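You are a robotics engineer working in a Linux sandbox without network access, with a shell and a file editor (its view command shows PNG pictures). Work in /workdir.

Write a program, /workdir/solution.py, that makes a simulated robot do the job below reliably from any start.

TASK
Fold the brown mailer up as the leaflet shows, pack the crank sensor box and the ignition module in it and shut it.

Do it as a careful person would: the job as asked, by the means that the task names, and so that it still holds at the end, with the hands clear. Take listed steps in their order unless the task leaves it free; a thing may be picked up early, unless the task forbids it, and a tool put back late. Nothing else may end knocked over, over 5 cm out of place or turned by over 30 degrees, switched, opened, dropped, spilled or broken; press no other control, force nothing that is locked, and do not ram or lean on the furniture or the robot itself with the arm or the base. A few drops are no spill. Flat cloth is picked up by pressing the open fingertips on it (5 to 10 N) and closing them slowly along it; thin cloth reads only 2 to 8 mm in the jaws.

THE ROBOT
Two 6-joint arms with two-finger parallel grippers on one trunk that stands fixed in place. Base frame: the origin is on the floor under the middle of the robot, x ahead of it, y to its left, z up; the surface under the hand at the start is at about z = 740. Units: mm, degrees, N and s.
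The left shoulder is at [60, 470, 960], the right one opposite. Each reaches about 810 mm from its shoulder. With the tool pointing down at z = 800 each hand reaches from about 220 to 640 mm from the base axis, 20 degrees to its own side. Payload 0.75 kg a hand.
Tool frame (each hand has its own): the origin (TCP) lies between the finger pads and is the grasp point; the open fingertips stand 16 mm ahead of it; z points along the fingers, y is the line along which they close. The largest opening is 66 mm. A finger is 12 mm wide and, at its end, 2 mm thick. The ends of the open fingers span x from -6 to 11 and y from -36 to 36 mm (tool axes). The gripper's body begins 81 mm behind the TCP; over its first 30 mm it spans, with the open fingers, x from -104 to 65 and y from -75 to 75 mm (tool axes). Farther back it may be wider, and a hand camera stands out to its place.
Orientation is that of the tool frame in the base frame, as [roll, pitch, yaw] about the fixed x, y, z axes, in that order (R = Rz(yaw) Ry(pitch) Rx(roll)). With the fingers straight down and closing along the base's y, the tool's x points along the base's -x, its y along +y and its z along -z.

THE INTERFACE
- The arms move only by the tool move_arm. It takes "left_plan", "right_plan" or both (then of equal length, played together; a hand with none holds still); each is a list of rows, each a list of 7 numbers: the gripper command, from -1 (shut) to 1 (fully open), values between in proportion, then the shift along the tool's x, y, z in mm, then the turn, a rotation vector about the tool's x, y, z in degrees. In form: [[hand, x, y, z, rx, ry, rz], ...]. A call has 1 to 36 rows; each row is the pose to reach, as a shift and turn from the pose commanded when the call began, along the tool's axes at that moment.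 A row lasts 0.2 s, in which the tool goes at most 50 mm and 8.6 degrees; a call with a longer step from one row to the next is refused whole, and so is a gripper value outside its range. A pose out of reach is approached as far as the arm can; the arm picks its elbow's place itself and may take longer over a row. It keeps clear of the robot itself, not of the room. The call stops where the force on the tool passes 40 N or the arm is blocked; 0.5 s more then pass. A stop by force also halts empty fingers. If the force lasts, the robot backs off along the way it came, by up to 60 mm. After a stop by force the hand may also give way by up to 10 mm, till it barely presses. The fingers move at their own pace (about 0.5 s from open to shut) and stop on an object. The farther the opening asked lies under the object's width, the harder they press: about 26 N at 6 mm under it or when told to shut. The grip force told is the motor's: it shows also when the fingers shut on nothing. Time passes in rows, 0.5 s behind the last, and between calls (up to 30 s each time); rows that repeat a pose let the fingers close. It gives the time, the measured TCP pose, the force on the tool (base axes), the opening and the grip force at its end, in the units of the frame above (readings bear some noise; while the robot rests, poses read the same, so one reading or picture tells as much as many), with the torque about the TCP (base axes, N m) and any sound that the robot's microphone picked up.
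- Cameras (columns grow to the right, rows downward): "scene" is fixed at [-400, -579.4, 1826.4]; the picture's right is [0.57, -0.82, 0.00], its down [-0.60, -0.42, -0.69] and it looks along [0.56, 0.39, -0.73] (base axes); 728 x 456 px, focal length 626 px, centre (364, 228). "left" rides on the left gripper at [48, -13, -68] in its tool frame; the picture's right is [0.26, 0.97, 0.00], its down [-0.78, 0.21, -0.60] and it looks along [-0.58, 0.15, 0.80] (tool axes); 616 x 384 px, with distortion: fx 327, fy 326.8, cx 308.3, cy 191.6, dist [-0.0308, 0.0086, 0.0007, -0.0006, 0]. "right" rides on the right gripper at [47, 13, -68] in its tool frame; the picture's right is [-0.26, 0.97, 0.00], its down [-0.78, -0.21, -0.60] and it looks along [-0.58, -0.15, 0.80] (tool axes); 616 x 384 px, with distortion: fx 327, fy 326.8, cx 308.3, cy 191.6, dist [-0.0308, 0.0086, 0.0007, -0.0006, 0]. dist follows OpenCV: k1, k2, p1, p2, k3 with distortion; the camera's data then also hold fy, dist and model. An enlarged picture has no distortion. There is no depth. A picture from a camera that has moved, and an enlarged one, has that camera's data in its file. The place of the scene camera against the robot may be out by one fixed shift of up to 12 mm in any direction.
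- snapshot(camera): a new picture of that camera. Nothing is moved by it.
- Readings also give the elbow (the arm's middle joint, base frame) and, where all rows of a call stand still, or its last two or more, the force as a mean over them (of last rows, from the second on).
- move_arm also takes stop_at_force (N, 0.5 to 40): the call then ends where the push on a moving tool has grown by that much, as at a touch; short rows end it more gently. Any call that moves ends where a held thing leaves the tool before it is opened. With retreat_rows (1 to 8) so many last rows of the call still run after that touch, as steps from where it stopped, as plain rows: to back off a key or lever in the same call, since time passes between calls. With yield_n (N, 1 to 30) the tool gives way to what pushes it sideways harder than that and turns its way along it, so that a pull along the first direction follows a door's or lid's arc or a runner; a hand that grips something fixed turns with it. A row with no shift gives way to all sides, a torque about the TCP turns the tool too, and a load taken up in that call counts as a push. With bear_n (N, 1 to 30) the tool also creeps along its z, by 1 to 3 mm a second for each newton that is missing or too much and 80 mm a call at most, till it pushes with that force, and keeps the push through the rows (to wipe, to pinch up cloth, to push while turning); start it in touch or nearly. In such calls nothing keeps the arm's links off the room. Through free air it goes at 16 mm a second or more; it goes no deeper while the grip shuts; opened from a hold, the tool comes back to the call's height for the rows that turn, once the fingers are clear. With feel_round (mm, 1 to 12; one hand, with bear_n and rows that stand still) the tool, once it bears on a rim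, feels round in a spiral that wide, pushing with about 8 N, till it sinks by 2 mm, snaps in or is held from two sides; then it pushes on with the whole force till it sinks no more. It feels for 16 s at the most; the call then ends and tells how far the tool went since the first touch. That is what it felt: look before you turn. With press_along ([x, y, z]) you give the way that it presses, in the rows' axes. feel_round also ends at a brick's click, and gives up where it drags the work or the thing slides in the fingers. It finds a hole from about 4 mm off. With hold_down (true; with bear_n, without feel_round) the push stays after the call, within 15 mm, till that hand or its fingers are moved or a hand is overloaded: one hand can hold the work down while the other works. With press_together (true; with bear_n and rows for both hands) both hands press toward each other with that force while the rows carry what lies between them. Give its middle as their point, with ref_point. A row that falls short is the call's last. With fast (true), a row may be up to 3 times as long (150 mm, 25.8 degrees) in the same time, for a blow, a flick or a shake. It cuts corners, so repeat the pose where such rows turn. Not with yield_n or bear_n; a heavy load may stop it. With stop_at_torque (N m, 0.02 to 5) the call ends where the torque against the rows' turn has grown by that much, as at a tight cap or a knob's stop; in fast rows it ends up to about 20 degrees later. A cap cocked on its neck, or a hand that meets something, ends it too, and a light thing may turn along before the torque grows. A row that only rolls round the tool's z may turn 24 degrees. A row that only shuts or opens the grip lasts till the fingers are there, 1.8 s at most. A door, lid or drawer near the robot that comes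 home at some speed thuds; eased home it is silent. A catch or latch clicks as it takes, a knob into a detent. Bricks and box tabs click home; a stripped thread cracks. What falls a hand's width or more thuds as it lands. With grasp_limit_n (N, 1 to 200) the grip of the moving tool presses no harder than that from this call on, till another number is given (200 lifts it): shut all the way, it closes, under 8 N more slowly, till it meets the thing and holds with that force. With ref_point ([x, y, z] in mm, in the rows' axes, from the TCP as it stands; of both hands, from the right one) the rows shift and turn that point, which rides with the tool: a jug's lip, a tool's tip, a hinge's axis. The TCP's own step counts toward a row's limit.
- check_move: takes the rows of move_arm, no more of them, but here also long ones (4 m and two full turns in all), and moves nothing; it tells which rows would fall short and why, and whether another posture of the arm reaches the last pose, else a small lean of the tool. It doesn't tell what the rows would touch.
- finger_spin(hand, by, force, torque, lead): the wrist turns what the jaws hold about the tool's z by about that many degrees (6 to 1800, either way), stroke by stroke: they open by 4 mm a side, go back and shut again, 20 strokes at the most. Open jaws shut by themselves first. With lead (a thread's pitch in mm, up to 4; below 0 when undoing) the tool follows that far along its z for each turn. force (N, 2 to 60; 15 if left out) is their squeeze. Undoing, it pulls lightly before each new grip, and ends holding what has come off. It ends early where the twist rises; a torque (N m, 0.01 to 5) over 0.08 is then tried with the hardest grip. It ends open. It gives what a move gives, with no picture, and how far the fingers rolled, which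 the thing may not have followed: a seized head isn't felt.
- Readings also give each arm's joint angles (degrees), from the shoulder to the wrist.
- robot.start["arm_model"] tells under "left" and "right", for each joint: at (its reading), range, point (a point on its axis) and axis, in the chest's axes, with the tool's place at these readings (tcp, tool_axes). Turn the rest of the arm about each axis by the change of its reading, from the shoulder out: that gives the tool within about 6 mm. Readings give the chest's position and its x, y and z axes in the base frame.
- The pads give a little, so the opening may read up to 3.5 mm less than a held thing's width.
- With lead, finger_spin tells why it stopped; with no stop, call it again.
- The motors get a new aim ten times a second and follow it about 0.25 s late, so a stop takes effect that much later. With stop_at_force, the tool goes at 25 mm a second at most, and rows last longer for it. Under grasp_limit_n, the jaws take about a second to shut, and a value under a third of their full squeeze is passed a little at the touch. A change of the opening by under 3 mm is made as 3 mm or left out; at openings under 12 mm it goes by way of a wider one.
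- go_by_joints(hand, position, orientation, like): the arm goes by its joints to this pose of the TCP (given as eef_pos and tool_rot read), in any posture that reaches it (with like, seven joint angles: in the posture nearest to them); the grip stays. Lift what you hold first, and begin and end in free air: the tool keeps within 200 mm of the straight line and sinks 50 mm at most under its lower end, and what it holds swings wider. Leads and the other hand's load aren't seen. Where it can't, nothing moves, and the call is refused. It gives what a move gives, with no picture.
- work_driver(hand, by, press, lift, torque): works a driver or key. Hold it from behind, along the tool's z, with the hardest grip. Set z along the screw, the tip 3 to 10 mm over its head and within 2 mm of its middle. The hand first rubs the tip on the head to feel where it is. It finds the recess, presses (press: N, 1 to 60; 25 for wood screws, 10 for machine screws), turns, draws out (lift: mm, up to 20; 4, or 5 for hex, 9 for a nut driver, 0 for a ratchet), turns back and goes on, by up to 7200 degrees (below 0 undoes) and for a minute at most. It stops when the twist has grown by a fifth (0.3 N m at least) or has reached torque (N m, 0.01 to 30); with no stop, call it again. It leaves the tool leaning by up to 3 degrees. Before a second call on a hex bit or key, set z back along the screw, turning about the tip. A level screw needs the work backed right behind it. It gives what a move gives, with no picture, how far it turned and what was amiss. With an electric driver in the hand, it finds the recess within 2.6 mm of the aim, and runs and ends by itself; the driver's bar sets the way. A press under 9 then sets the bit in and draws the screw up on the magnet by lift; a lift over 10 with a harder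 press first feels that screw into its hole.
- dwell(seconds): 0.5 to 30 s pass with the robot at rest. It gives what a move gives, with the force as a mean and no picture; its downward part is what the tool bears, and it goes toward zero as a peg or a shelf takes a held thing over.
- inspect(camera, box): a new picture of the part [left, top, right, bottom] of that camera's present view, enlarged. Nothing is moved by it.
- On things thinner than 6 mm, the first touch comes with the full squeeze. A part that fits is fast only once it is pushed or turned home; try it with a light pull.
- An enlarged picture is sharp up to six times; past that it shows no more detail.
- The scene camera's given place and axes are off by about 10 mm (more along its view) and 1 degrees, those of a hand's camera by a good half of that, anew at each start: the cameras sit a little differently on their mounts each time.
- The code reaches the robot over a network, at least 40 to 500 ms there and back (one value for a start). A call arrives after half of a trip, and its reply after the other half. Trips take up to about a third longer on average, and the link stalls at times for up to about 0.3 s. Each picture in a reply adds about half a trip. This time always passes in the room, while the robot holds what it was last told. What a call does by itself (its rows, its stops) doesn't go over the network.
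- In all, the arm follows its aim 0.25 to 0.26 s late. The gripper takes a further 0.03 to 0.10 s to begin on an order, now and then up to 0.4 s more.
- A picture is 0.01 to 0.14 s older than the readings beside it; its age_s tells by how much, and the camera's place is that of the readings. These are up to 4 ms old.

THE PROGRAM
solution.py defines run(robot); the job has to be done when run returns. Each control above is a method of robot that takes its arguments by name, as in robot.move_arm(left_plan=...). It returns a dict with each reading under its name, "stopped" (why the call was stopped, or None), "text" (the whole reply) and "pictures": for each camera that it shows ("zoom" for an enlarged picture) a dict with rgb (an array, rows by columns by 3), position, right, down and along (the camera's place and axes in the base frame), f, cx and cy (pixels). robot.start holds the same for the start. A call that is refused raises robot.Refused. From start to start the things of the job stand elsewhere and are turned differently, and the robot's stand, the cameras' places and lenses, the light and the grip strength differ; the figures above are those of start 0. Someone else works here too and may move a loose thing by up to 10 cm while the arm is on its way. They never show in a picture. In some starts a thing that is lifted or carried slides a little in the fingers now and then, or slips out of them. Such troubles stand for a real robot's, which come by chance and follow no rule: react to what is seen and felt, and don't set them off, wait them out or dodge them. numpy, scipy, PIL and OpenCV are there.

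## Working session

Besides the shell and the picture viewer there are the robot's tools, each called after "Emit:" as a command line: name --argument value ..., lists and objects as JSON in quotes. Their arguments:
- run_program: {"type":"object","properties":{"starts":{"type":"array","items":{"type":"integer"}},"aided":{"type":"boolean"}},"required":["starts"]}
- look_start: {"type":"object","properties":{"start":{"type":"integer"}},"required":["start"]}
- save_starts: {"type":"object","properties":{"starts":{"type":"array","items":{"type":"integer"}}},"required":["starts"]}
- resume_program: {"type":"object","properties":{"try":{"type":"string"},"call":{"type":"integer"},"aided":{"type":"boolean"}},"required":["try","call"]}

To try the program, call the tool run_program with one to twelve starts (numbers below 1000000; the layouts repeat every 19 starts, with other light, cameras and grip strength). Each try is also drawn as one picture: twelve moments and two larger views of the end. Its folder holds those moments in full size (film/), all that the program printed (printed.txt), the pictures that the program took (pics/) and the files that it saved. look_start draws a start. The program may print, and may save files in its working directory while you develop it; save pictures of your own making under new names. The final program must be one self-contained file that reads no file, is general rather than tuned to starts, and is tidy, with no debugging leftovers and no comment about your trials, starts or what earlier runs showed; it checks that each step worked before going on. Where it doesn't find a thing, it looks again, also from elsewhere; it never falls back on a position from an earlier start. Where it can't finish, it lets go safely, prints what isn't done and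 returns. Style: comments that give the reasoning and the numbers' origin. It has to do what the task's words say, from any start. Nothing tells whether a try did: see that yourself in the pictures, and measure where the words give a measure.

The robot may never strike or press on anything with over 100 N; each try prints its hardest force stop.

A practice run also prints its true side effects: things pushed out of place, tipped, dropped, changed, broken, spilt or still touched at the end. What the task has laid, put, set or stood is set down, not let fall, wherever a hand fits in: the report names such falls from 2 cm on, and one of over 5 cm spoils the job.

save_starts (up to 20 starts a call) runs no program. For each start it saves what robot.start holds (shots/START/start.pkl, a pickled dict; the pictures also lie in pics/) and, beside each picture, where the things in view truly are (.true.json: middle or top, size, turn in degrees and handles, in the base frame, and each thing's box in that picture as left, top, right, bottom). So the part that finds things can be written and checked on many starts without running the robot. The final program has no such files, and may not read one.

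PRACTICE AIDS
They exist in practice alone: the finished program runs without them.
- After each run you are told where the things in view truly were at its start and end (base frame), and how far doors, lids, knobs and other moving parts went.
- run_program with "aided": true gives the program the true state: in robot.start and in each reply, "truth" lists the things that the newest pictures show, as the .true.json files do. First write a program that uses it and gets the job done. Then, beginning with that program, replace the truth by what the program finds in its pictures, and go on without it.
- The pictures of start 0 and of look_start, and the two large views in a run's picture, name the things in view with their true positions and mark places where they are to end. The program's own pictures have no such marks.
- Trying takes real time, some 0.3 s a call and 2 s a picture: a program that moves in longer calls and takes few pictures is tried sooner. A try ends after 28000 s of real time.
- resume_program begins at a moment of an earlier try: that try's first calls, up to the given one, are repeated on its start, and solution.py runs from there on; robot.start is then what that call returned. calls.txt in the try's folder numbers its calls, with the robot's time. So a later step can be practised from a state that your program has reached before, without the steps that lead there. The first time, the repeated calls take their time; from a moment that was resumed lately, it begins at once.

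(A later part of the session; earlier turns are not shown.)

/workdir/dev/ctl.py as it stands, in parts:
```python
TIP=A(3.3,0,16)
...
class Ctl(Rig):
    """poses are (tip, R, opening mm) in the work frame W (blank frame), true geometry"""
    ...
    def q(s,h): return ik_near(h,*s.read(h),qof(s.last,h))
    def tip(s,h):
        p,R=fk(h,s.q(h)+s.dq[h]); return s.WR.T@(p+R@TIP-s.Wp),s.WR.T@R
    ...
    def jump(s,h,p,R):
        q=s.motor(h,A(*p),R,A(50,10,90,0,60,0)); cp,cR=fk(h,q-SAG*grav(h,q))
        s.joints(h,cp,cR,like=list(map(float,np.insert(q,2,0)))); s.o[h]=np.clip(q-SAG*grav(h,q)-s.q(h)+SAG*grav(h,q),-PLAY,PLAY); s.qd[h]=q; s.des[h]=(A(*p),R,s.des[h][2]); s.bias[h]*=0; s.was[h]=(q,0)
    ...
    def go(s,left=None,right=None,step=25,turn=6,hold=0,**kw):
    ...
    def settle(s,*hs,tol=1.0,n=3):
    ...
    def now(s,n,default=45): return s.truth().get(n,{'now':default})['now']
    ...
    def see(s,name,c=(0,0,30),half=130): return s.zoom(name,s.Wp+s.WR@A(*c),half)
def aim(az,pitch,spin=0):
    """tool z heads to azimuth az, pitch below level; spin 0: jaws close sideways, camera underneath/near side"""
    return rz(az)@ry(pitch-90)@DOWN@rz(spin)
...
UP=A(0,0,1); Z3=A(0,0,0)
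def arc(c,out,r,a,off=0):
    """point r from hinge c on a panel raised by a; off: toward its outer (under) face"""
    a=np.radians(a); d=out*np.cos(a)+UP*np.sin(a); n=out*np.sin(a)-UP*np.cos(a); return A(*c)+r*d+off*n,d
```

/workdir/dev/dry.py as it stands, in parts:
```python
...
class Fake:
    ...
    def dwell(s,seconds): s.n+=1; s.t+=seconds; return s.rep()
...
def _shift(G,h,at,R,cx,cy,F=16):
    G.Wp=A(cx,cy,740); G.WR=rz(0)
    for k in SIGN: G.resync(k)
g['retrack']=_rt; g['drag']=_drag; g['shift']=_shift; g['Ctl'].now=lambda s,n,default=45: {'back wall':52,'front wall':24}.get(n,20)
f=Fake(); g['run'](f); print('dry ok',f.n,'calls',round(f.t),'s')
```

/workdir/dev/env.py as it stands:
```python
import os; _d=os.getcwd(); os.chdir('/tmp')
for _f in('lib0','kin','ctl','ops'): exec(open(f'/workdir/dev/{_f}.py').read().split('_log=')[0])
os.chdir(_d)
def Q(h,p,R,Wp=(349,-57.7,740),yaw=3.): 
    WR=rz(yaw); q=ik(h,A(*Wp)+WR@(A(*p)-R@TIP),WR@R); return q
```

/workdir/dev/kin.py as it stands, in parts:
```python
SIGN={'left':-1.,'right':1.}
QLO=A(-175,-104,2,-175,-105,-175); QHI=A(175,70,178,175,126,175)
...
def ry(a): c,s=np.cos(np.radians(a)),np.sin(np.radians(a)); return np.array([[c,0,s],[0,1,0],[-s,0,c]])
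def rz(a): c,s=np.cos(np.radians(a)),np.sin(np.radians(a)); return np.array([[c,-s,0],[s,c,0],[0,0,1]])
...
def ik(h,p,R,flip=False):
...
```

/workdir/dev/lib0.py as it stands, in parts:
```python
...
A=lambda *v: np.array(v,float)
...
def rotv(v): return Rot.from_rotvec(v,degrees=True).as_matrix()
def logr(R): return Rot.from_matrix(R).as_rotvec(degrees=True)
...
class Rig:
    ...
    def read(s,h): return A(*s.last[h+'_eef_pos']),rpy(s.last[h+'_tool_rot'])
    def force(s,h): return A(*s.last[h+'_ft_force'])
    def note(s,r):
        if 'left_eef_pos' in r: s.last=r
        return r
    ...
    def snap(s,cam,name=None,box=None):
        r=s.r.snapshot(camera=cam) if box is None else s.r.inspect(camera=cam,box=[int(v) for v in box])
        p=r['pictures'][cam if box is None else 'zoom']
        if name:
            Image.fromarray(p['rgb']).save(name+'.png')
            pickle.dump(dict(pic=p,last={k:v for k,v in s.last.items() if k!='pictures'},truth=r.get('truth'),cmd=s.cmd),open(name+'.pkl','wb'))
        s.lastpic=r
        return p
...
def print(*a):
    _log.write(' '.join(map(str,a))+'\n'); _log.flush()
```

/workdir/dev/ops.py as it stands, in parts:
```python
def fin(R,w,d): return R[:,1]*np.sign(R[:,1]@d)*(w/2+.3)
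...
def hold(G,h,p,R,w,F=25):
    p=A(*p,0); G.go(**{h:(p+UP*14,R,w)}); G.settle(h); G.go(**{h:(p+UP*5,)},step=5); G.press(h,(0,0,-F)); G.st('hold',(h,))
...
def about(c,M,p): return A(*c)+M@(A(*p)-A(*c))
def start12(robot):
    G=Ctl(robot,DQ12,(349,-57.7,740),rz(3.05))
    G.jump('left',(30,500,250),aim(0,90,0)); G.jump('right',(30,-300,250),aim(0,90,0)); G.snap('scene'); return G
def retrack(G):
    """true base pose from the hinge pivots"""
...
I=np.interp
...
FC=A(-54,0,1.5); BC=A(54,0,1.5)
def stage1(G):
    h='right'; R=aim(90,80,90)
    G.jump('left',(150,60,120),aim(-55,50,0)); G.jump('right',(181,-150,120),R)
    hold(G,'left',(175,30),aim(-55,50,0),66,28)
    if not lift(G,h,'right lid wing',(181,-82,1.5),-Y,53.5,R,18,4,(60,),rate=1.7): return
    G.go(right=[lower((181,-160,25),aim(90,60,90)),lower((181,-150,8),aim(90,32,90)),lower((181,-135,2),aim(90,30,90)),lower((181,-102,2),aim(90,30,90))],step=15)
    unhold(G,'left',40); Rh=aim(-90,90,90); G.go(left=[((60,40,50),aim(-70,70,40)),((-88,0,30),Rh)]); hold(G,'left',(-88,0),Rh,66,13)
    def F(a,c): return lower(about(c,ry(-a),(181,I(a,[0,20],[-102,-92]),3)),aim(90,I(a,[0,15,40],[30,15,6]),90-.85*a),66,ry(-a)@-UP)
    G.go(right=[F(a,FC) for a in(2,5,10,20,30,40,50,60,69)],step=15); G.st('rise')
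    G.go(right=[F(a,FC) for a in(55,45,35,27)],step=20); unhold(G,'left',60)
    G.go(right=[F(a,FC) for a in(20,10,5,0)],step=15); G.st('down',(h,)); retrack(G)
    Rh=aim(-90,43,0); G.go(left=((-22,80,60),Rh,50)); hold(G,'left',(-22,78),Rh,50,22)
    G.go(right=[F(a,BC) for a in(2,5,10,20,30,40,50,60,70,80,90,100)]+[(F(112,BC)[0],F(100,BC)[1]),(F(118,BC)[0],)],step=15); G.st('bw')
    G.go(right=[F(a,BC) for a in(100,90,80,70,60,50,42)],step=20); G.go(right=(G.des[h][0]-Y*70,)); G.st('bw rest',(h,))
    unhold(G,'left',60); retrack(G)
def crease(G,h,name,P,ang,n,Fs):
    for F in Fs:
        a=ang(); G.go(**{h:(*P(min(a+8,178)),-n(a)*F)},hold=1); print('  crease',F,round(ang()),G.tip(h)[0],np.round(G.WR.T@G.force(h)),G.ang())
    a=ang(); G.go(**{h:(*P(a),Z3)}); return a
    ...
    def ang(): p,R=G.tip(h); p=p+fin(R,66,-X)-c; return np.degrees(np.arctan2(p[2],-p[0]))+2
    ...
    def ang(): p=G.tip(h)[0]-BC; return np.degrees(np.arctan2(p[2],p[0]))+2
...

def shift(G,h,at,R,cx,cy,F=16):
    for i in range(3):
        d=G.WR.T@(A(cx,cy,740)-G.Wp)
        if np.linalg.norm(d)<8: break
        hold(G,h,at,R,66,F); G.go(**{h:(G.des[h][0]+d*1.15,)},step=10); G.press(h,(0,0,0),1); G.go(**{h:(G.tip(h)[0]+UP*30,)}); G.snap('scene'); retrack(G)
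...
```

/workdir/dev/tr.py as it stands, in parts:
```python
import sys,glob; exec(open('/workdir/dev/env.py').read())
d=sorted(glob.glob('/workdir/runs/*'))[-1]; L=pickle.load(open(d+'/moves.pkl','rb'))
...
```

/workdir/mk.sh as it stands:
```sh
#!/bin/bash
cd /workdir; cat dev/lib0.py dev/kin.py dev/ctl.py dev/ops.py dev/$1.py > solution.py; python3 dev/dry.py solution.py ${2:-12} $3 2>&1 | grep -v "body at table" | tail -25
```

```bash
cd /workdir
cat > dev/model.py <<'E'
def _panels():
    P={'base':(None,None,None,[(-54,-93.3),(54,-93.3),(54,93.3),(-54,93.3)]),
       'front':('base',(-54,0),(-1,0),[(-54,-89.8),(-54,89.8),(-117,89.8),(-117,10),(-110,7),(-107,0),(-110,-7),(-117,-10),(-117,-89.8)]),
       'back':('base',(54,0),(1,0),[(54,-89.8),(117,-89.8),(117,89.8),(54,89.8)]),
       'lid':('back',(117,0),(1,0),[(117,-82),(221.6,-82),(221.6,82),(117,82)]),
       'tuck':('lid',(221.6,0),(1,0),[(221.6,-77.5),(259,-77.5),(268,-75),(275,-68),(277.6,-59),(277.6,59),(275,68),(268,75),(259,77.5),(221.6,77.5)])}
    ear=[(57,89.8),(115.3,89.8),(114,115),(100,139),(61,139),(57,135)]
    for n,s in(('L',1),('R',-1)):
        m=lambda p,sx=1:[(sx*x,s*y) for x,y in p]
        P['fear'+n]=('front',(0,s*89.8),(0,s),m(ear,-1)); P['bear'+n]=('back',(0,s*89.8),(0,s),m(ear))
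        P['wing'+n]=('lid',(0,s*82),(0,s),m([(120,82),(214,82),(197,135.5),(165,135.5),(147,123),(132,109),(124,97)]))
        P['outer'+n]=('base',(0,s*93.3),(0,s),m([(-55.4,93.3),(55.4,93.3),(55.4,156.3),(-55.4,156.3)]))
        P['top'+n]=('outer'+n,(0,s*156.3),(0,s),m([(-51.5,156.3),(51.5,156.3),(51.5,162.9),(-51.5,162.9)]))
        P['inner'+n]=('top'+n,(0,s*162.9),(0,s),m([(-51.5,162.9),(51.5,162.9),(48.7,223.3),(39,223.3),(36.5,226.5),(20,226.5),(17.5,223.3),(-17.5,223.3),(-20,226.5),(-36.5,226.5),(-39,223.3),(-48.7,223.3)]))
    return P
PANELS=_panels()
def placings(ang):
    """each panel's (R,t): flat point (x,y,height over the card's middle) -> blank frame"""
    T={}
    for n,(parent,hinge,out,_) in PANELS.items():
        if parent is None: T[n]=(np.eye(3),A(0,0,1.5)); continue
        R,t=T[parent]; M=rotv(A(out[1],-out[0],0)*ang.get(n,0)); c=A(*hinge,0); T[n]=(R@M,t+R@(c-M@c))
    return T
E
cat > dev/clear.py <<'E'
exec(open('/workdir/dev/env.py').read()); exec(open('/workdir/dev/model.py').read())
from scipy.spatial import ConvexHull,cKDTree
from scipy.ndimage import distance_transform_edt as edt
def hull(P,step):
    P=np.array(P,float); H=ConvexHull(P); o=[]
    for s in H.simplices:
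        a,b,c=P[s]; n=int(max(np.linalg.norm(b-a),np.linalg.norm(c-a),np.linalg.norm(c-b))/step)+1
        o+=[a+(b-a)*i/n+(c-a)*j/n for i in range(n+1) for j in range(n+1-i)]
    return np.unique(np.round(np.array(o)/(step/3))*(step/3),axis=0) if step>3 else np.array(o)
SEC=[(16,-1.6,8.3,0.3,1.6),(-10,-10,15,2.5,12),(-34,-19,21,4.6,23),(-52,-27,30,6,26),(-81,-17,23,5,24)]
sec=lambda s:[(x,y,s[0]) for x in s[1:3] for y in s[3:]]
FT=hull(sec(SEC[0])+sec(SEC[1]),2.5); FB=np.vstack([hull(sec(a)+sec(b),4) for a,b in zip(SEC[1:],SEC[2:])])
box=lambda xs,ys,zs:[(x,y,z) for x in xs for y in ys for z in zs]
BODY={'rail':hull(box((-18,22),(-75,75),(-81,-106)),7),'wrist':hull(box((-28,28),(-28,28),(-106,-230)),8),
 'block':hull([(x,y,z) for x,z in[(-95,-104),(-106,-131),(-63,-147),(-55,-118),(-20,-106),(-20,-130)] for y in(-22,22)],7),
 'cam':hull([(x,y,z) for x,z in[(58,-62),(68,-80),(45,-72),(22,-100),(40,-100)] for y in(-24,24)],6)}
def parts(p,R,w):
    o=dict(BODY)
    for n,s in(('+',1),('-',-1)): o['tip'+n]=(FT+A(0,w/2,0))*A(1,s,1); o['fin'+n]=(FB+A(0,w/2,0))*A(1,s,1)
    return {k:(v-TIP)@R.T+p for k,v in o.items()}
SD={}
for n,P in PANELS.items():
    m=np.zeros((1200,1200),np.uint8); cv2.fillPoly(m,[np.int32(np.round((np.array(P[3])+(200,300))*2))],1); SD[n]=(edt(1-m)-edt(m))/2
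def dist(P,n,T):
    R,t=T[n]; L=(P-t)@R; ij=np.clip(np.round((L[:,:2]+(200,300))*2).astype(int),0,1199); a=SD[n][ij[:,1],ij[:,0]]; b=np.abs(L[:,2])-1.5
    return (np.hypot(np.maximum(a,0),np.maximum(b,0))+np.minimum(np.maximum(a,b),0)).min()
def check(tag,ang,cx=390,lim=5,yaw=0,cy=0,**hands):
    T=placings(ang); o=''; W={}
    for h,t in hands.items():
        p,R,w=t[:3]; W[h]=parts(A(*p),R,w); q=Q(h,p,R,(cx,cy,740),yaw)
        if q is None: o+=f' {h}:REACH'
        elif (q<QLO+3).any() or (q>QHI-3).any() or abs(q[4])<12: o+=f' {h}:q{np.round(q)}'
        for k,P in W[h].items():
            if P[:,2].min()<lim+3 and k[:3]!='tip': o+=f' {k}/table {P[:,2].min():.0f}'
            Pw=P@rz(yaw).T+A(cx,cy,0); s=np.maximum(Pw[:,0]-180,Pw[:,2]-93).min()
            if s<14: o+=f' {k}/stand {s:.0f}'
            for n in PANELS:
                d=dist(P,n,T)
                if d<(lim if k[:3]!='tip' else 2): o+=f' {h[0]}.{k}/{n} {d:.0f}'
    if len(W)==2:
        a,b=W.values(); tb=cKDTree(np.vstack(list(b.values()))); d,k=min((tb.query(P)[0].min(),k) for k,P in a.items())
        if d<30: o+=f' HANDS {k} {d:.0f}'
    print(tag,o)
E
cat > /tmp/c1.py <<'E'
exec(open('/workdir/dev/clear.py').read())
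B=((0,150,3),aim(-90,50,0),66)
for a in(36,50,70,90,110,130,148):
    R=aim(0,I(a,[40,90,148],[72,55,58]),0); r=I(a,[50,100],[50,53]); p=arc(FC,-X,r,a,I(a,[36,70,100],[11,6,2]))[0]
    check(f'fw{a} {p}',dict(back=87,front=a,wingR=18),right=(p,R,50),left=B)
# ears
def ear(sx,sd,e,pitch=33,z=20,az=0):
    R=aim(-90*sd+az*sx*sd,pitch,0); r=36
    ins=-sx; d=A(ins*np.sin(np.radians(e)),sd*np.cos(np.radians(e)),0); n=A(-ins*np.cos(np.radians(e)),sd*np.sin(np.radians(e)),0)
    p2=A(sx*54,sd*89.8,z)+r*d+n*I(e,[0,30,60],[8,5,2.5]); w=min(42,abs(p2[0]-sx*54)+3) if e>90 else 42
    return p2-fin(R,w,X*ins),R,w
for sx,n in((-1,'fearR'),(1,'bearR')):
  for e in(0,30,60,90,120,150,165):
    t=ear(sx,-1,e); check(f'{n}{e} {t[0]} {t[2]:.0f}',{'back':87,'front':87,'wingR':18,'fearR':85,n:e},right=t,left=B)
E
python3 /tmp/c1.py
```

```text
fw36 [-100.9    0.    22. ]  r.tip+/front -1 r.tip-/front -1 l.tip+/outerL -1 l.tip+/topL -1 l.tip-/outerL -1 l.tip-/topL -1
fw50 [-93.    0.   34.1]  r.tip+/front -1 r.tip-/front -1 l.tip+/outerL -1 l.tip+/topL -1 l.tip-/outerL -1 l.tip-/topL -1
fw70 [-77.1   0.   47.6]  r.tip+/front -1 r.tip-/front -1 l.tip+/outerL -1 l.tip+/topL -1 l.tip-/outerL -1 l.tip-/topL -1
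fw90 [-57.3   0.   53.9]  r.tip+/front -1 r.tip-/front -1 l.tip+/outerL -1 l.tip+/topL -1 l.tip-/outerL -1 l.tip-/topL -1
fw110 [-37.8   0.   52. ]  r.tip+/front -1 r.tip-/front -1 l.tip+/outerL -1 l.tip+/topL -1 l.tip-/outerL -1 l.tip-/topL -1
fw130 [-21.5   0.   43.4]  r.tip+/front -1 r.tip-/front -1 l.tip+/outerL -1 l.tip+/topL -1 l.tip-/outerL -1 l.tip-/topL -1
fw148 [-10.1   0.   31.3]  r.tip+/front 0 r.tip-/front 0 l.tip+/outerL -1 l.tip+/topL -1 l.tip-/outerL -1 l.tip-/topL -1
fearR0 [ -83.3 -125.8   20. ] 42  r.tip-/fearR -1 r.fin-/fearR 2 l.tip+/outerL -1 l.tip+/topL -1 l.tip-/outerL -1 l.tip-/topL -1
fearR30 [ -61.6 -123.5   20. ] 42  r.tip-/fearR -1 l.tip+/outerL -1 l.tip+/topL -1 l.tip-/outerL -1 l.tip-/topL -1
fearR60 [ -45.4 -110.    20. ] 42  r.tip-/fearR -1 l.tip+/outerL -1 l.tip+/topL -1 l.tip-/outerL -1 l.tip-/topL -1
fearR90 [-39.3 -92.3  20. ] 42  r.tip-/fearR -1 l.tip+/outerL -1 l.tip+/topL -1 l.tip-/outerL -1 l.tip-/topL -1
fearR120 [-39.6 -74.   20. ] 35  r.tip+/front 1 r.fin+/front 2 r.fin+/fearR 3 r.tip-/fearR -1 l.tip+/outerL -1 l.tip+/topL -1 l.tip-/outerL -1 l.tip-/topL -1
fearR150 [-45.7 -59.9  20. ] 23  r.tip+/front 1 r.fin+/front 2 r.fin+/fearR 3 r.tip-/fearR 1 l.tip+/outerL -1 l.tip+/topL -1 l.tip-/outerL -1 l.tip-/topL -1
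fearR165 [-49.9 -55.7  20. ] 15  r.tip+/front 1 r.fin+/front 2 r.fin+/fearR 3 r.tip-/fearR 1 l.tip+/outerL -1 l.tip+/topL -1 l.tip-/outerL -1 l.tip-/topL -1
bearR0 [  83.3 -125.8   20. ] 42  r.tip+/bearR -1 r.fin+/bearR 2 l.tip+/outerL -1 l.tip+/topL -1 l.tip-/outerL -1 l.tip-/topL -1
bearR30 [  61.6 -123.5   20. ] 42  r.tip+/bearR -1 l.tip+/outerL -1 l.tip+/topL -1 l.tip-/outerL -1 l.tip-/topL -1
bearR60 [  45.4 -110.    20. ] 42  r.tip+/bearR -1 l.tip+/outerL -1 l.tip+/topL -1 l.tip-/outerL -1 l.tip-/topL -1
bearR90 [ 39.3 -92.3  20. ] 42  r.tip+/bearR -1 l.tip+/outerL -1 l.tip+/topL -1 l.tip-/outerL -1 l.tip-/topL -1
bearR120 [ 39.6 -74.   20. ] 35  r.block/wingR 4 r.tip+/bearR -1 r.tip-/back 1 r.fin-/back 2 r.fin-/bearR 3 l.tip+/outerL -1 l.tip+/topL -1 l.tip-/outerL -1 l.tip-/topL -1
bearR150 [ 45.7 -59.9  20. ] 23  r.block/wingR -1 r.tip+/bearR 1 r.tip-/back 1 r.fin-/back 2 r.fin-/bearR 3 l.tip+/outerL -1 l.tip+/topL -1 l.tip-/outerL -1 l.tip-/topL -1
bearR165 [ 49.9 -55.7  20. ] 15  r.block/wingR -1 r.tip+/bearR 1 r.tip-/back 1 r.fin-/back 2 r.fin-/lid 3 r.fin-/bearR 3 r.fin-/wingR 4 l.tip+/outerL -1 l.tip+/topL -1 l.tip-/outerL -1 l.tip-/topL -1
```

```bash
cd /workdir; python3 - <<'E'
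s=open('dev/clear.py').read()
s=s.replace("def check(tag,ang,cx=390,lim=5,yaw=0,cy=0,**hands):","def check(tag,ang,cx=390,lim=5,yaw=0,cy=0,tips=False,**hands):").replace("if d<(lim if k[:3]!='tip' else 2)","if d<(lim if k[:3]!='tip' else 2 if tips else -9)")
open('dev/clear.py','w').write(s)
E
cat > /tmp/c1.py <<'E'
exec(open('/workdir/dev/clear.py').read())
for s in(90,-90): R=aim(90,60,s); print(s,'camera dir',R[:,0],'y',R[:,1])
def RS(sd,p,lean): return aim(-90*sd,p,90*sd)@ry(lean)
print(RS(-1,60,20).round(2),RS(1,60,20).round(2))
st=dict(back=87,front=87,wingR=18,fearR=88,bearR=88,fearL=88,bearL=88)
for sd,h,o,N in((-1,'right','left','R'),(1,'left','right','L')):
  Hd=(A(-8,-sd*42,3),ry(-18)@aim(90*sd,78,0),0)
  for p,w,y1,z1,H1,H in((22,66,150,14,45,0),(22,66,115,25,75,10),(25,66,97,35,90,45),(40,66,97,35,90,70),(60,66,97,35,90,93),(75,60,97,35,90,112),(85,45,97,25,90,140),(90,25,97,20,90,165),(90,10,95,18,90,180)):
    R=RS(sd,p,22); t=(A(5,sd*y1,z1)-fin(R,w,sd*Y-UP),R,w)
    check(f'{N}{p},{w}',{**st,'outer'+N:H1,'top'+N:H/2,'inner'+N:H/2},lim=8,**{h:t,o:Hd})
E
python3 /tmp/c1.py
```

```text
90 camera dir [-1.  0. -0.] y [-0.   0.9  0.5]
-90 camera dir [ 1. -0. -0.] y [-0.  -0.9 -0.5]
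[[ 0.9 -0.   0.3]
 [-0.2 -0.9  0.5]
 [ 0.3 -0.5 -0.8]] [[ 0.9  0.   0.3]
 [ 0.2 -0.9 -0.5]
 [ 0.3  0.5 -0.8]]
R22,66  rail/table 6 fin+/table 7 l.fin-/front -0 l.fin-/fearL 6
R22,66  r.fin-/innerR -1 l.fin-/front -0 l.fin-/fearL 6
R25,66  l.fin-/front -0 l.fin-/fearL 6
R40,66  l.fin-/front -0 l.fin-/fearL 6
R60,66  right:q[  50.   29.  110.    7.    4. -130.] l.fin-/front -0 l.fin-/fearL 6 HANDS rail 11
R75,60  l.fin-/front -0 l.fin-/fearL 6 HANDS rail 0
R85,45  r.fin+/outerR 6 l.fin-/front -0 l.fin-/fearL 6 HANDS rail 1
R90,25  r.fin+/fearR 6 r.fin+/bearR 7 r.fin+/outerR 5 r.fin+/topR 7 l.fin-/front -0 l.fin-/fearL 6 HANDS rail 1
R90,10  r.fin+/fearR 4 r.fin+/bearR 4 r.fin+/outerR 3 r.fin+/topR 6 r.fin-/fearR 7 r.fin-/topR 6 r.fin-/innerR 3 l.fin-/front -0 l.fin-/fearL 6 HANDS rail 4
L22,66  rail/table 6 fin-/table 7 r.fin+/front -0 r.fin+/fearR 6
L22,66  l.fin+/innerL -1 r.fin+/front -0 r.fin+/fearR 6
L25,66  r.fin+/front -0 r.fin+/fearR 6
L40,66  r.fin+/front -0 r.fin+/fearR 6
L60,66  left:q[  50.   29.  110.    7.    4. -130.] r.fin+/front -0 r.fin+/fearR 6 HANDS rail 11
L75,60  r.fin+/front -0 r.fin+/fearR 6 HANDS rail 0
L85,45  l.fin-/outerL 6 r.fin+/front -0 r.fin+/fearR 6 HANDS rail 1
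L90,25  l.fin-/fearL 6 l.fin-/bearL 7 l.fin-/outerL 5 l.fin-/topL 7 r.fin+/front -0 r.fin+/fearR 6 HANDS rail 3
L90,10  l.fin+/fearL 7 l.fin+/topL 6 l.fin+/innerL 3 l.fin-/fearL 4 l.fin-/bearL 4 l.fin-/outerL 3 l.fin-/topL 6 r.fin+/front -0 r.fin+/fearR 6 HANDS rail 4
```

```bash
cd /workdir; python3 - <<'E'
s=open('dev/ops.py').read()
a=s.index('def crease('); b=s.index('def shift(')
s=s[:a]+s[b:]
s=s.replace("step=15); G.st('rise')","step=15); G.wait(6); G.st('rise')")
s+='''
HAND={1:'left',-1:'right'}; SIDE={1:'left ',-1:'right '}
def _wait(G,t): G.note(G.r.dwell(seconds=t))
Ctl.wait=_wait
def hold_side(G,sd,F=28):
    R=aim(-90*sd,50,0); G.jump(HAND[sd],(0,sd*175,90),R); hold(G,HAND[sd],(0,sd*152),R,66,F)
def backwall(G):
    h='right'
    def P(a,y=None,r=None):
        R=aim(I(a,[50,100,140,170],[90,105,105,90]),I(a,[60,100,150],[8,25,58]),35)
        return (about(BC,ry(-a),(54+(r or I(a,[112,138],[127,53])),y or I(a,[95,115,138],[-90,-75,-55]),-1)),R,0)
    a=G.now('back wall')-10; G.jump(h,A(60,-200,130),P(a)[1]); G.go(right=[P(a,-170),P(a)])
    G.go(right=[P(b) for b in np.r_[np.linspace(a,112,8),np.linspace(116,140,8)]],step=15); G.st('bw2',(h,))
    n=arc(Z3,X,0,150,1)[0]; G.go(right=[(*P(b,-55,53),-n*F) for b,F in((145,7),(150,14),(153,20))]); G.wait(8); G.st('bw3',(h,))
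    G.go(right=[(*P(b,-55,53),Z3) for b in np.linspace(140,90,8)]+[P(72,-75,60),P(65,-170,75)],step=15); G.st('bw rest',(h,))
def frontwall(G):
    h='right'
    def P(a): return arc(FC,-X,I(a,[50,100],[50,53]),a,I(a,[36,70,100],[11,6,2]))[0],aim(0,I(a,[40,90,148],[72,55,58]),0),50
    R=P(30)[1]; G.jump(h,(-110,-170,130),R); G.go(right=[((-122,0,110),R,50),((-122,0,20),)])
    G.go(right=[P(a) for a in np.linspace(36,140,14)],step=15); G.st('fw2',(h,))
    n=arc(Z3,-X,0,150,1)[0]; G.go(right=[(*P(b),-n*F) for b,F in((145,7),(150,14),(153,20))]); G.wait(8); G.st('fw3',(h,))
    G.go(right=[(*P(b),Z3) for b in np.linspace(140,75,9)]+[((-85,0,70),),((-85,-170,120),)],step=15); G.st('fw rest',(h,))
def ears(G,sd):
    h=HAND[sd]; R=aim(-90*sd,27,0); z=24; G.jump(h,(-60,sd*190,80),R)
    for sx in(-1,1):
        def P(e):
            d=A(-sx*np.sin(np.radians(e)),sd*np.cos(np.radians(e)),0); n=A(sx*np.cos(np.radians(e)),sd*np.sin(np.radians(e)),0)
            p=A(sx*54,sd*89.8,z)+34*d+n*I(e,[-20,0,30,60],[8,8,5,2.5]); w=min(42,abs(p[0]-sx*54)+3) if e>90 else 42
            return p-fin(R,w,-sx*X),R,w
        p=P(-30)[0]; G.go(**{h:[(A(p[0],sd*165,z),R,42)]}); G.settle(h); G.go(**{h:[(p,)]+[P(e) for e in np.arange(-15,91,15)]},step=10); G.st('ear90',(h,))
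        G.go(**{h:[P(e) for e in(105,120,135,148,158)]},step=10); G.wait(3); G.st('ear',(h,))
        G.go(**{h:[P(e) for e in(140,120,100,85)]+[(P(80)[0]+Y*sd*70,)]},step=15); G.st('ear rest',(h,))
'''
open('dev/ops.py','w').write(s)
E
cat > dev/e18.py <<'E'
def run(robot):
    G=start12(robot); stage1(G)
    R=aim(-90,90,0); G.go(left=[((0,160,80),R,66)]); shift(G,'left',(-10,170),R,395,0); G.go(left=(G.des['left'][0]+A(0,40,60),))
    hold_side(G,1); backwall(G); retrack(G); frontwall(G); retrack(G); ears(G,-1); G.see('end',(0,0,80),200)
E
./mk.sh e18
```

```text
!! call 49: right stand [181.8 -24.  831.3]
dry ok 65 calls 167 s
```

```bash
cd /workdir; sed -i 's/I(a,\[40,90,148\],\[72,55,58\])/I(a,[40,90,148],[78,55,58])/' dev/ops.py; sed -i 's/R,395,0/R,402,0/' dev/e18.py; ./mk.sh e18
```

```text
dry ok 65 calls 167 s
```

Emit:
run_program --starts '[12]' --aided true

```text
start 12: the program ran to its end; ended at 207 s after 108 calls; force stops 0; side effects: pk box left side is still touched; pk box left roll is still touched; picture: runs/029_start12/film.png
truly, at the start (base frame, mm): brown mailer middle [349.0, -58.0, 741.0], turned -87.0 degrees; crank sensor box middle [336.0, -364.0, 749.0], turned 153.0 degrees; brown mailer inside top [353.0, -57.0, 743.0], turned -87.0 degrees; ignition module middle [399.0, 300.0, 748.0], turned -128.0 degrees; brown mailer left wall top middle [340.0, 102.0, 742.0], turned to -0.0 degrees (shut 90.0, open 0.0); brown mailer left outer wall middle [342.0, 67.0, 742.0], turned to -0.0 degrees (shut 90.0, open 0.0); brown mailer left inner wall middle [338.0, 136.0, 742.0], turned to -0.0 degrees (shut 90.0, open 0.0); brown mailer left front ear middle [259.0, 51.0, 742.0], turned to -0.0 degrees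 (shut 90.0, open 0.0); brown mailer left back ear middle [427.0, 60.0, 741.0], turned to 0.0 degrees (shut 90.0, open 0.0); brown mailer front wall middle [264.0, -62.0, 741.0], turned to 0.0 degrees (shut 90.0, open 0.0); brown mailer back wall middle [434.0, -53.0, 741.0], turned to -0.0 degrees (shut 90.0, open 0.0); brown mailer left lid wing middle [513.0, 57.0, 741.0], turned to 0.0 degrees (shut 90.0, open 0.0); brown mailer right inner wall middle [359.0, -252.0, 741.0], turned to -0.0 degrees (shut 90.0, open 0.0); brown mailer right wall top middle [358.0, -217.0, 741.0], turned to -0.0 degrees (shut 90.0, open 0.0); brown mailer right outer wall middle [356.0, -183.0, 741.0], turned to -0.0 degrees (shut 90.0, open 0.0); brown mailer right front ear middle [271.0, -176.0, 741.0], turned to -0.0 degrees (shut 90.0, open 0.0)
truly, at the end (base frame, mm): brown mailer middle [384.0, -6.0, 742.0], turned -101.0 degrees; brown mailer inside top [388.0, -7.0, 743.0], turned -101.0 degrees; ignition module middle [399.0, 300.0, 748.0], turned -128.0 degrees; brown mailer left wall top middle [415.0, 151.0, 741.0], turned to 0.4 degrees (shut 90.0, open 0.0); brown mailer left inner wall middle [422.0, 184.0, 742.0], turned to 0.1 degrees (shut 90.0, open 0.0); brown mailer left outer wall middle [408.0, 116.0, 741.0], turned to -0.1 degrees (shut 90.0, open 0.0); brown mailer right inner wall middle [345.0, -196.0, 742.0], turned to -0.0 degrees (shut 90.0, open 0.0); brown mailer right wall top middle [352.0, -163.0, 742.0], turned to 0.0 degrees (shut 90.0, open 0.0); brown mailer left front ear middle [346.0, 117.0, 771.0], turned to -14.4 degrees (shut 90.0, open 0.0); brown mailer right outer wall middle [359.0, -129.0, 742.0], turned to 0.0 degrees (shut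 90.0, open 0.0); brown mailer left back ear middle [466.0, 93.0, 771.0], turned to -9.0 degrees (shut 90.0, open 0.0); brown mailer right back ear middle [399.0, -102.0, 774.0], turned to 87.9 degrees (shut 90.0, open 0.0); brown mailer right lid wing middle [423.0, -120.0, 857.0], turned to 16.0 degrees (shut 90.0, open 0.0); brown mailer right front ear middle [301.0, -105.0, 771.0], turned to -14.5 degrees (shut 90.0, open 0.0); brown mailer left lid wing middle [471.0, 84.0, 856.0], turned to -1.2 degrees (shut 90.0, open 0.0); brown mailer front wall middle [329.0, 5.0, 773.0], turned to 87.3 degrees (shut 90.0, open 0.0)
truly, parts that move: brown mailer left wall top turns from 90 (shut) to 0 (open) degrees: -0 at the start, -0.2 to 1.1 on the way, 0.4 at the end; brown mailer left outer wall turns from 90 (shut) to 0 (open) degrees: -0 at the start, -0.1 to 0.8 on the way, -0.1 at the end; brown mailer left inner wall turns from 90 (shut) to 0 (open) degrees: -0 at the start, -0 to 0.2 on the way, 0.1 at the end; brown mailer left front ear turns from 90 (shut) to 0 (open) degrees: -0 at the start, -32.3 to 0.1 on the way, -14.4 at the end; brown mailer left back ear turns from 90 (shut) to 0 (open) degrees: 0 at the start, -24 to 0.4 on the way, -9 at the end; brown mailer front wall turns from 90 (shut) to 0 (open) degrees: 0 at the start, 0 to 149.7 on the way, 87.3 at the end; brown mailer back wall turns from 90 (shut) to 0 (open) degrees: -0 at the start, -0 to 146.7 on the way, 84.7 at the end; brown mailer left lid wing turns from 90 (shut) to 0 (open) degrees: 0 at the start, -12.1 to 0.1 on the way, -1.2 at the end
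```

```bash
cd /workdir; cd $(ls -d runs/* | tail -1); cut -c1-200 log.txt | tail -26
```

```text
  retrack [-1.1 -0.3  0. ] -0.3
hold      t=96 | L [-10.9 170.2   2.9] e=[-0.9  0.2 -2.1] F=[-2. -0. 17.] w=66 B[0 0 2]/-0/0 LLW=-1 L=1 RLW=16
  retrack [28.9 55.7  0. ] -7.2
hold      t=107 | L [-10.7 170.7   2.9] e=[-0.7  0.7 -2.1] F=[-0. -1. 14.] w=66 B[0 0 2]/-0/0 BW=45 FW=27 LLW=-1 RLW=16
  retrack [18.9 -2.8  0. ] -2.2
hold      t=116 | L [ -8.8 170.4   2.7] e=[ 1.2  0.4 -2.3] F=[ 3. -2. 14.] w=66 B[0 0 2]/-0/0 FW=27 LLW=-1 RLW=16
  retrack [0.7 0.6 0. ] -0.1
hold      t=127 | L [  0.7 150.6   6.1] e=[ 0.7 -1.4  1.1] F=[ 3.  1. 30.] w=66 B[0 0 2]/0/0 BW=44 FW=27 LLW=-1 LWT=1 RLW=16
bw2       t=136 | R [ 23.7 -56.6  42.2] e=[ 8.7 -1.6  4.7] F=[-0. -2.  2.] w=0 B[0 0 2]/0/0 BW=133 LLW=-1 LWT=1 L=2 RLW=16
bw3       t=146 | R [ 11.7 -61.9  25.6] e=[ 3.8 -6.9 -2.1] F=[ 9. -1. 10.] w=0 B[-10  -1   2]/-4/0 BW=147 LBE=-24 LLW=-1 L=1 RBE=-24 RLW=16
bw rest   t=150 | R [  88.9 -169.7   68.6] e=[1.  0.3 0.2] F=[ 2.  1. -4.] w=0 B[-10  -1   2]/-4/0 BW=86 LBE=-9 LLW=-1 RBE=-9 RLW=16
  retrack [-9.8 -1.3  0. ] -3.7
fw2       t=160 | R [-27.2   5.5  39.6] e=[-12.5   5.5   2.5] F=[-4. -4.  2.] w=50 B[0 0 2]/1/0 BW=86 FW=130 LBE=-9 LLW=-1 L=1 RBE=-9
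fw3       t=170 | R [-15.    5.3  26.3] e=[-7.3  5.3 -1. ] F=[-8.  0. 14.] w=50 B[1 0 1]/1/0 BW=86 FW=150 LBE=-9 LFE=-32 LLW=-1 L=1 RBE=-9 RFE=-32
fw rest   t=175 | R [ -85.  -169.   118.2] e=[ 0.   1.  -1.8] F=[ 1.  3. -0.] w=50 B[1 0 2]/1/0 FW=88 LBE=-9 LFE=-14 LLW=-1 RFE=-14 RLW=16
  retrack [ 0.7 -0.1  0. ] 0.3
   extra {'right hand out of reach, approached as far as the arm can': "row 3 (row 3: the arm would meet the robot's body; short by 20.0 mm and 0.0 degrees)"}
   STOP short
   extra {'right hand out of reach, approached as far as the arm can': "row 1 (row 1: the arm would meet the robot's body; short by 6.0 mm and 0.0 degrees)"}
   STOP short
ear90     t=181 | R [ -80.5 -168.3   38.1] e=[0. 0. 0.] F=[ 6. -2.  3.] w=42 B[0 0 2]/1/0 FW=88 LBE=-9 LFE=-14 LLW=-1 RBE=-9 RFE=-14
ear       t=188 | R [-62.9 -55.5  19.4] e=[-14.6   3.7  -4.6] F=[-0. -2.  2.] w=18 B[0 0 2]/1/0 BW=86 FW=87 LBE=-9 LFE=-14 LLW=-1 RBE=-9 RFE=-14
ear rest  t=190 | R [ -53.7 -163.5   19.1] e=[-11.4   4.7  -4.9] F=[ 1.  1. -3.] w=42 B[0 0 2]/1/0 LBE=-9 LFE=-14 LLW=-1 RBE=-9 RFE=-14 RLW=16
ear90     t=199 | R [ 42.2 -94.1  24.5] e=[ 0.9 -1.8  0.5] F=[-2. -4.  2.] w=42 B[0 0 2]/1/0 BW=90 LBE=-9 LFE=-14 RBE=87 RFE=-14 RLW=16
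ear       t=204 | R [ 49.1 -60.2  24.8] e=[ 0.8 -1.   0.8] F=[-2. -4.  2.] w=18 B[0 0 2]/1/0 BW=85 LBE=-9 LFE=-14 RBE=154 RFE=-14 RLW=16
ear rest  t=207 | R [  41.7 -168.3   23.4] e=[-0.5 -0.1 -0.6] F=[ 2.  3. -3.] w=42 B[0 0 2]/1/0 LBE=-9 LFE=-14 LLW=-1 RBE=88 RFE=-14 RLW=16
```

```bash
cd /workdir; python3 - <<'E'
s=open('dev/ops.py').read()
s=s.replace("step=15); G.wait(6); G.st('rise')","step=15); G.st('rise')")
s+='''
def place(G,cx,cy,yaw,pts={'left':(0,193),'right':(0,-193)},F=12):
    Rs={'left':aim(-90,90,0),'right':aim(90,90,0)}
    for h in SIGN: G.jump(h,(*pts[h],70),Rs[h])
    for k in range(3):
        d=G.WR.T@(A(cx,cy,740)-G.Wp); M=G.WR.T@rz(yaw); print('place',d,logr(M)[2].round(1))
        if np.linalg.norm(d)<6 and abs(logr(M)[2])<2: break
        G.go(**{h:(A(*pts[h],12),Rs[h],66) for h in SIGN}); G.settle(*SIGN,tol=2)
        G.go(**{h:[(A(*pts[h],3),),(None,None,None,-F*UP),(None,)] for h in SIGN},step=5)
        goal={h:(d+M@G.tip(h)[0])*A(1,1,0)+3*UP for h in SIGN}; lead={h:Z3 for h in SIGN}
        for i in range(4):
            G.go(**{h:(goal[h]+lead[h],M@Rs[h]) for h in SIGN},step=12,turn=3); e={h:(goal[h]-G.tip(h)[0])*A(1,1,0) for h in SIGN}; print('   ',e,G.ang().split()[0])
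            if max(map(np.linalg.norm,e.values()))<3: break
            for h in SIGN: lead[h]=lead[h]+e[h]
        G.go(**{h:[(goal[h]-e[h],),(None,None,None,Z3),(goal[h]-e[h]+UP*50,)] for h in SIGN}); G.snap('scene'); retrack(G)
def RS(sd,p,lean): return aim(-90*sd,p,90*sd)@ry(lean)
def side(G,sd):
    h=HAND[sd]; out=sd*Y; R=RS(sd,80,0); c=A(0,sd*93.3,1.5); low=fin(R,66,out); names=[SIDE[sd]+n for n in('outer wall','wall top','inner wall')]
    def st(t): print(f'  {t} tip={G.tip(h)[0]+fin(G.tip(h)[1],G.des[h][2],out-UP)} F={np.round(G.WR.T@G.force(h))} w={G.last[h+"_gripper_width"]}',G.ang(),G.last.get('sound',''))
    r=130; G.jump(h,c+out*(r+9)+UP*80-low,R); G.go(**{h:(c+out*(r+9)+UP*8-low,R,66)}); G.settle(h)
    G.go(**{h:[(c+out*(r+5)-UP-low,),(None,None,None,-2*UP),(c+out*(r-2)-UP-low,),(None,None,None,-out*10-2*UP)]},step=3); st('edge')
    def W(a):
        p,d=arc(c,out,r-I(a,[0,40,70],[2.5,4,10]),a,1); Ra=RS(sd,I(a,[30,70],[80,50]),I(a,[20,60],[0,15]))
        return p-fin(Ra,66,out),Ra,66,-d*I(a,[0,25,55],[10,10,0])
    for seg in(np.arange(1,16,1),np.arange(17,41,2),np.arange(43,71,3)): G.go(**{h:[W(a) for a in seg]}); st(f'a{seg[-1]}')
    G.wait(2); G.go(**{h:[W(a)[:3]+(Z3,) for a in(60,50,40,30)]+[(W(30)[0]+out*70,)]},step=15); st('rest')
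    def V(p,w,y,z): R=RS(sd,p,I(p,[22,40],[5,15])); return A(-8,sd*y,z)-fin(R,w,out-UP),R,w
    G.go(**{h:[V(24,66,290,40),V(24,30,250,20)]}); st('v0')
    for seg in([(24,30,170,20),(22,66,140,20),(22,66,115,28),(25,66,97,35)],[(40,66,97,35),(60,66,97,35)],[(75,60,97,35),(85,45,97,25)],[(90,25,97,20)],[(90,12,96,18)],[(90,3,95,18)]):
        G.go(**{h:[V(*v) for v in seg]},step=10,turn=4,hold=1); st(str(seg[-1]))
    G.go(**{h:[(None,None,30),(G.des[h][0]+UP*70,)]}); st('done')
'''
open('dev/ops.py','w').write(s)
s=open('dev/dry.py').read()
s=s.replace("g['shift']=_shift;","g['shift']=_shift; g['place']=lambda G,cx,cy,yaw,**k:_shift(G,0,0,0,cx,cy);")
open('dev/dry.py','w').write(s)
E
cat > dev/e19.py <<'E'
def run(robot):
    G=start12(robot); stage1(G); place(G,402,0,3)
    hold_side(G,1); backwall(G); retrack(G); frontwall(G); retrack(G); ears(G,-1); retrack(G); G.see('ears',(0,0,80),200); side(G,-1); G.see('end',(0,0,80),200)
E
./mk.sh e19
```

```text
Traceback (most recent call last):
  File "/workdir/dev/dry.py", line 66, in <module>
    f=Fake(); g['run'](f); print('dry ok',f.n,'calls',round(f.t),'s')
              ~~~~~~~~^^^
  File "solution.py", line 367, in run
    hold_side(G,1); backwall(G); retrack(G); frontwall(G); retrack(G); ears(G,-1); retrack(G); G.see('ears',(0,0,80),200); side(G,-1); G.see('end',(0,0,80),200)
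                                                                                                                           ~~~~^^^^^^
  File "solution.py", line 358, in side
    for seg in(np.arange(1,16,1),np.arange(17,41,2),np.arange(43,71,3)): G.go(**{h:[W(a) for a in seg]}); st(f'a{seg[-1]}')
                                                                         ~~~~^^^^^^^^^^^^^^^^^^^^^^^^^^^
  File "solution.py", line 176, in go
    f=j/k; s.F[h]=FF[h][0]*(1-f)+FF[h][1]*f; q=s.motor(h,a[0]+f*(b[0]-a[0]),a[1]@rotv(w*f),s.qd[h])
                                               ~~~~~~~^^^^^^^^^^^^^^^^^^^^^^^^^^^^^^^^^^^^^^^^^^^^^
  File "solution.py", line 149, in motor
    if q is None or np.any(q<QLO) or np.any(q>QHI): raise ValueError(f'out of reach {h} {p} {q}')
                                                    ^^^^^^^^^^^^^^^^^^^^^^^^^^^^^^^^^^^^^^^^^^^^^
ValueError: out of reach right [   0.  -120.2  129.3] [  39.    15.2  115.4   49.2   21.1 -178.3]
```

```bash
cd /workdir; cat > /tmp/c2.py <<'E'
exec(open('/workdir/dev/env.py').read())
def Q2(h,p,R,Wp=(402,0,740)): return [np.round(ik(h,A(*Wp)+p-R@TIP,R,f)).astype(int) for f in(0,1)]
sd=-1
for spin in(1,-1):
  print('spin',spin)
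  for y,z,p,l in((223,0,80,0),(205,65,80,5),(175,100,65,12),(130,125,50,15),(250,20,24,5),(140,20,22,5),(97,35,25,7),(97,35,40,15),(97,35,60,15),(97,35,75,15),(97,20,90,15)):
    R=aim(90,p,90*sd*spin)@ry(l*spin); print(y,z,p,l,*Q2('right',A(-8,-y,z)-fin(R,66,-Y-UP),R))
E
python3 /tmp/c2.py
```

```text
spin 1
223 0 80 0 [  36   32  106   14   37 -154] [  36   32  106 -166  -37   26]
205 65 80 5 [  40   23  106    7   41 -144] [  40   23  106 -173  -41   36]
175 100 65 12 [  40   15  114   24   28 -157] [  40   15  114 -156  -28   23]
130 125 50 15 [ 40  14 116  59  21 175] [  40   14  116 -121  -21   -5]
250 20 24 5 [  7  37 127  94  64 106] [  7  37 127 -86 -64 -74]
140 20 22 5 [ 25  40 120 111  59 109] [ 25  40 120 -69 -59 -71]
97 35 25 7 [ 32  37 117 116  51 113] [ 32  37 117 -64 -51 -67]
97 35 40 15 [ 41  30 118 122  28 113] [ 41  30 118 -58 -28 -67]
97 35 60 15 [  47   30  107   37   13 -163] [  47   30  107 -143  -13   17]
97 35 75 15 [  52   34   96   -6   29 -121] [ 52  34  96 174 -29  59]
97 20 90 15 [  56   42   83  -17   47 -113] [ 56  42  83 163 -47  67]
spin -1
223 0 80 0 [ 36  33 105  13  37  25] [  36   33  105 -167  -37 -155]
205 65 80 5 [ 39  24 105   7  41  35] [  39   24  105 -173  -41 -145]
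175 100 65 12 [ 39  16 112  24  28  23] [  39   16  112 -156  -28 -157]
130 125 50 15 [ 39  14 115  58  22  -5] [  39   14  115 -122  -22  175]
250 20 24 5 [  7  37 125  94  64 -73] [  7  37 125 -86 -64 107]
140 20 22 5 [ 24  40 118 110  59 -70] [ 24  40 118 -70 -59 110]
97 35 25 7 [ 32  37 116 115  50 -66] [ 32  37 116 -65 -50 114]
97 35 40 15 [ 40  31 117 120  28 -66] [ 40  31 117 -60 -28 114]
97 35 60 15 [ 47  30 106  36  14  17] [  47   30  106 -144  -14 -163]
97 35 75 15 [51 34 95 -5 30 57] [  51   34   95  175  -30 -123]
97 20 90 15 [ 55  43  82 -17  48  66] [  55   43   82  163  -48 -114]
```

```bash
cd /workdir; python3 - <<'E'
s=open('dev/ops.py').read()
s=s.replace("return aim(-90*sd,p,90*sd)@ry(lean)","return aim(-90*sd,p,-90*sd)@ry(-lean)")
s=s.replace("RS(sd,I(a,[30,70],[80,50]),I(a,[20,60],[0,15]))","RS(sd,I(a,[30,70],[80,50]),0)").replace("R=RS(sd,p,I(p,[22,40],[5,15])); return A(-8,","R=RS(sd,p,I(p,[55,85],[0,20])); return A(0,")
open('dev/ops.py','w').write(s)
E
cat > /tmp/c1.py <<'E'
exec(open('/workdir/dev/clear.py').read())
print(RS(-1,90,20)[:,2],RS(1,90,20)[:,2])
st=dict(back=87,front=87,wingR=20,fearR=88,bearR=88,fearL=88,bearL=88)
for sd,h,o,N in((-1,'right','left','R'),(1,'left','right','L')):
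  for p,w,y1,z1,H1,H in((80,66,205,65,30,0),(65,66,175,97,50,0),(50,66,135,115,70,0),(24,30,170,20,40,0),(22,66,140,20,50,0),(22,66,115,28,75,10),(25,66,97,35,90,45),(40,66,97,35,90,70),(60,66,97,35,90,93),(75,60,97,35,90,112),(85,45,97,25,90,140),(90,25,97,20,90,165),(90,10,95,18,90,180)):
    R=RS(sd,p,I(p,[55,85],[0,20]) if H1==90 else 0); t=(A(0,sd*y1,z1)-fin(R,w,sd*Y-UP),R,w)
    check(f'{N}{p},{w}',{**st,'outer'+N:H1,'top'+N:H/2,'inner'+N:H/2},cx=402,lim=6,**{h:t})
E
python3 /tmp/c1.py | grep '/\|q'; ./mk.sh e19
```

```text
R24,30  rail/table 5 r.fin+/innerR -1
R22,66  r.fin+/innerR -1
R90,25  r.fin-/outerR 5
R90,10  r.fin+/innerR 3 r.fin-/fearR 4 r.fin-/bearR 5 r.fin-/outerR 3 r.fin-/topR 6
L24,30  rail/table 5 l.fin-/innerL -1
L22,66  l.fin-/innerL -1
L90,25  l.fin+/outerL 5
L90,10  l.fin+/fearL 4 l.fin+/bearL 5 l.fin+/outerL 3 l.fin+/topL 6 l.fin-/innerL 3
dry ok 79 calls 198 s
```

```bash
cd /workdir; sed -i 's/V(24,30,250,20)/V(24,40,250,20)/; s/\[(24,30,170,20),/[(24,40,170,20),/' dev/ops.py; ./mk.sh e19
```

```text
dry ok 79 calls 198 s
```

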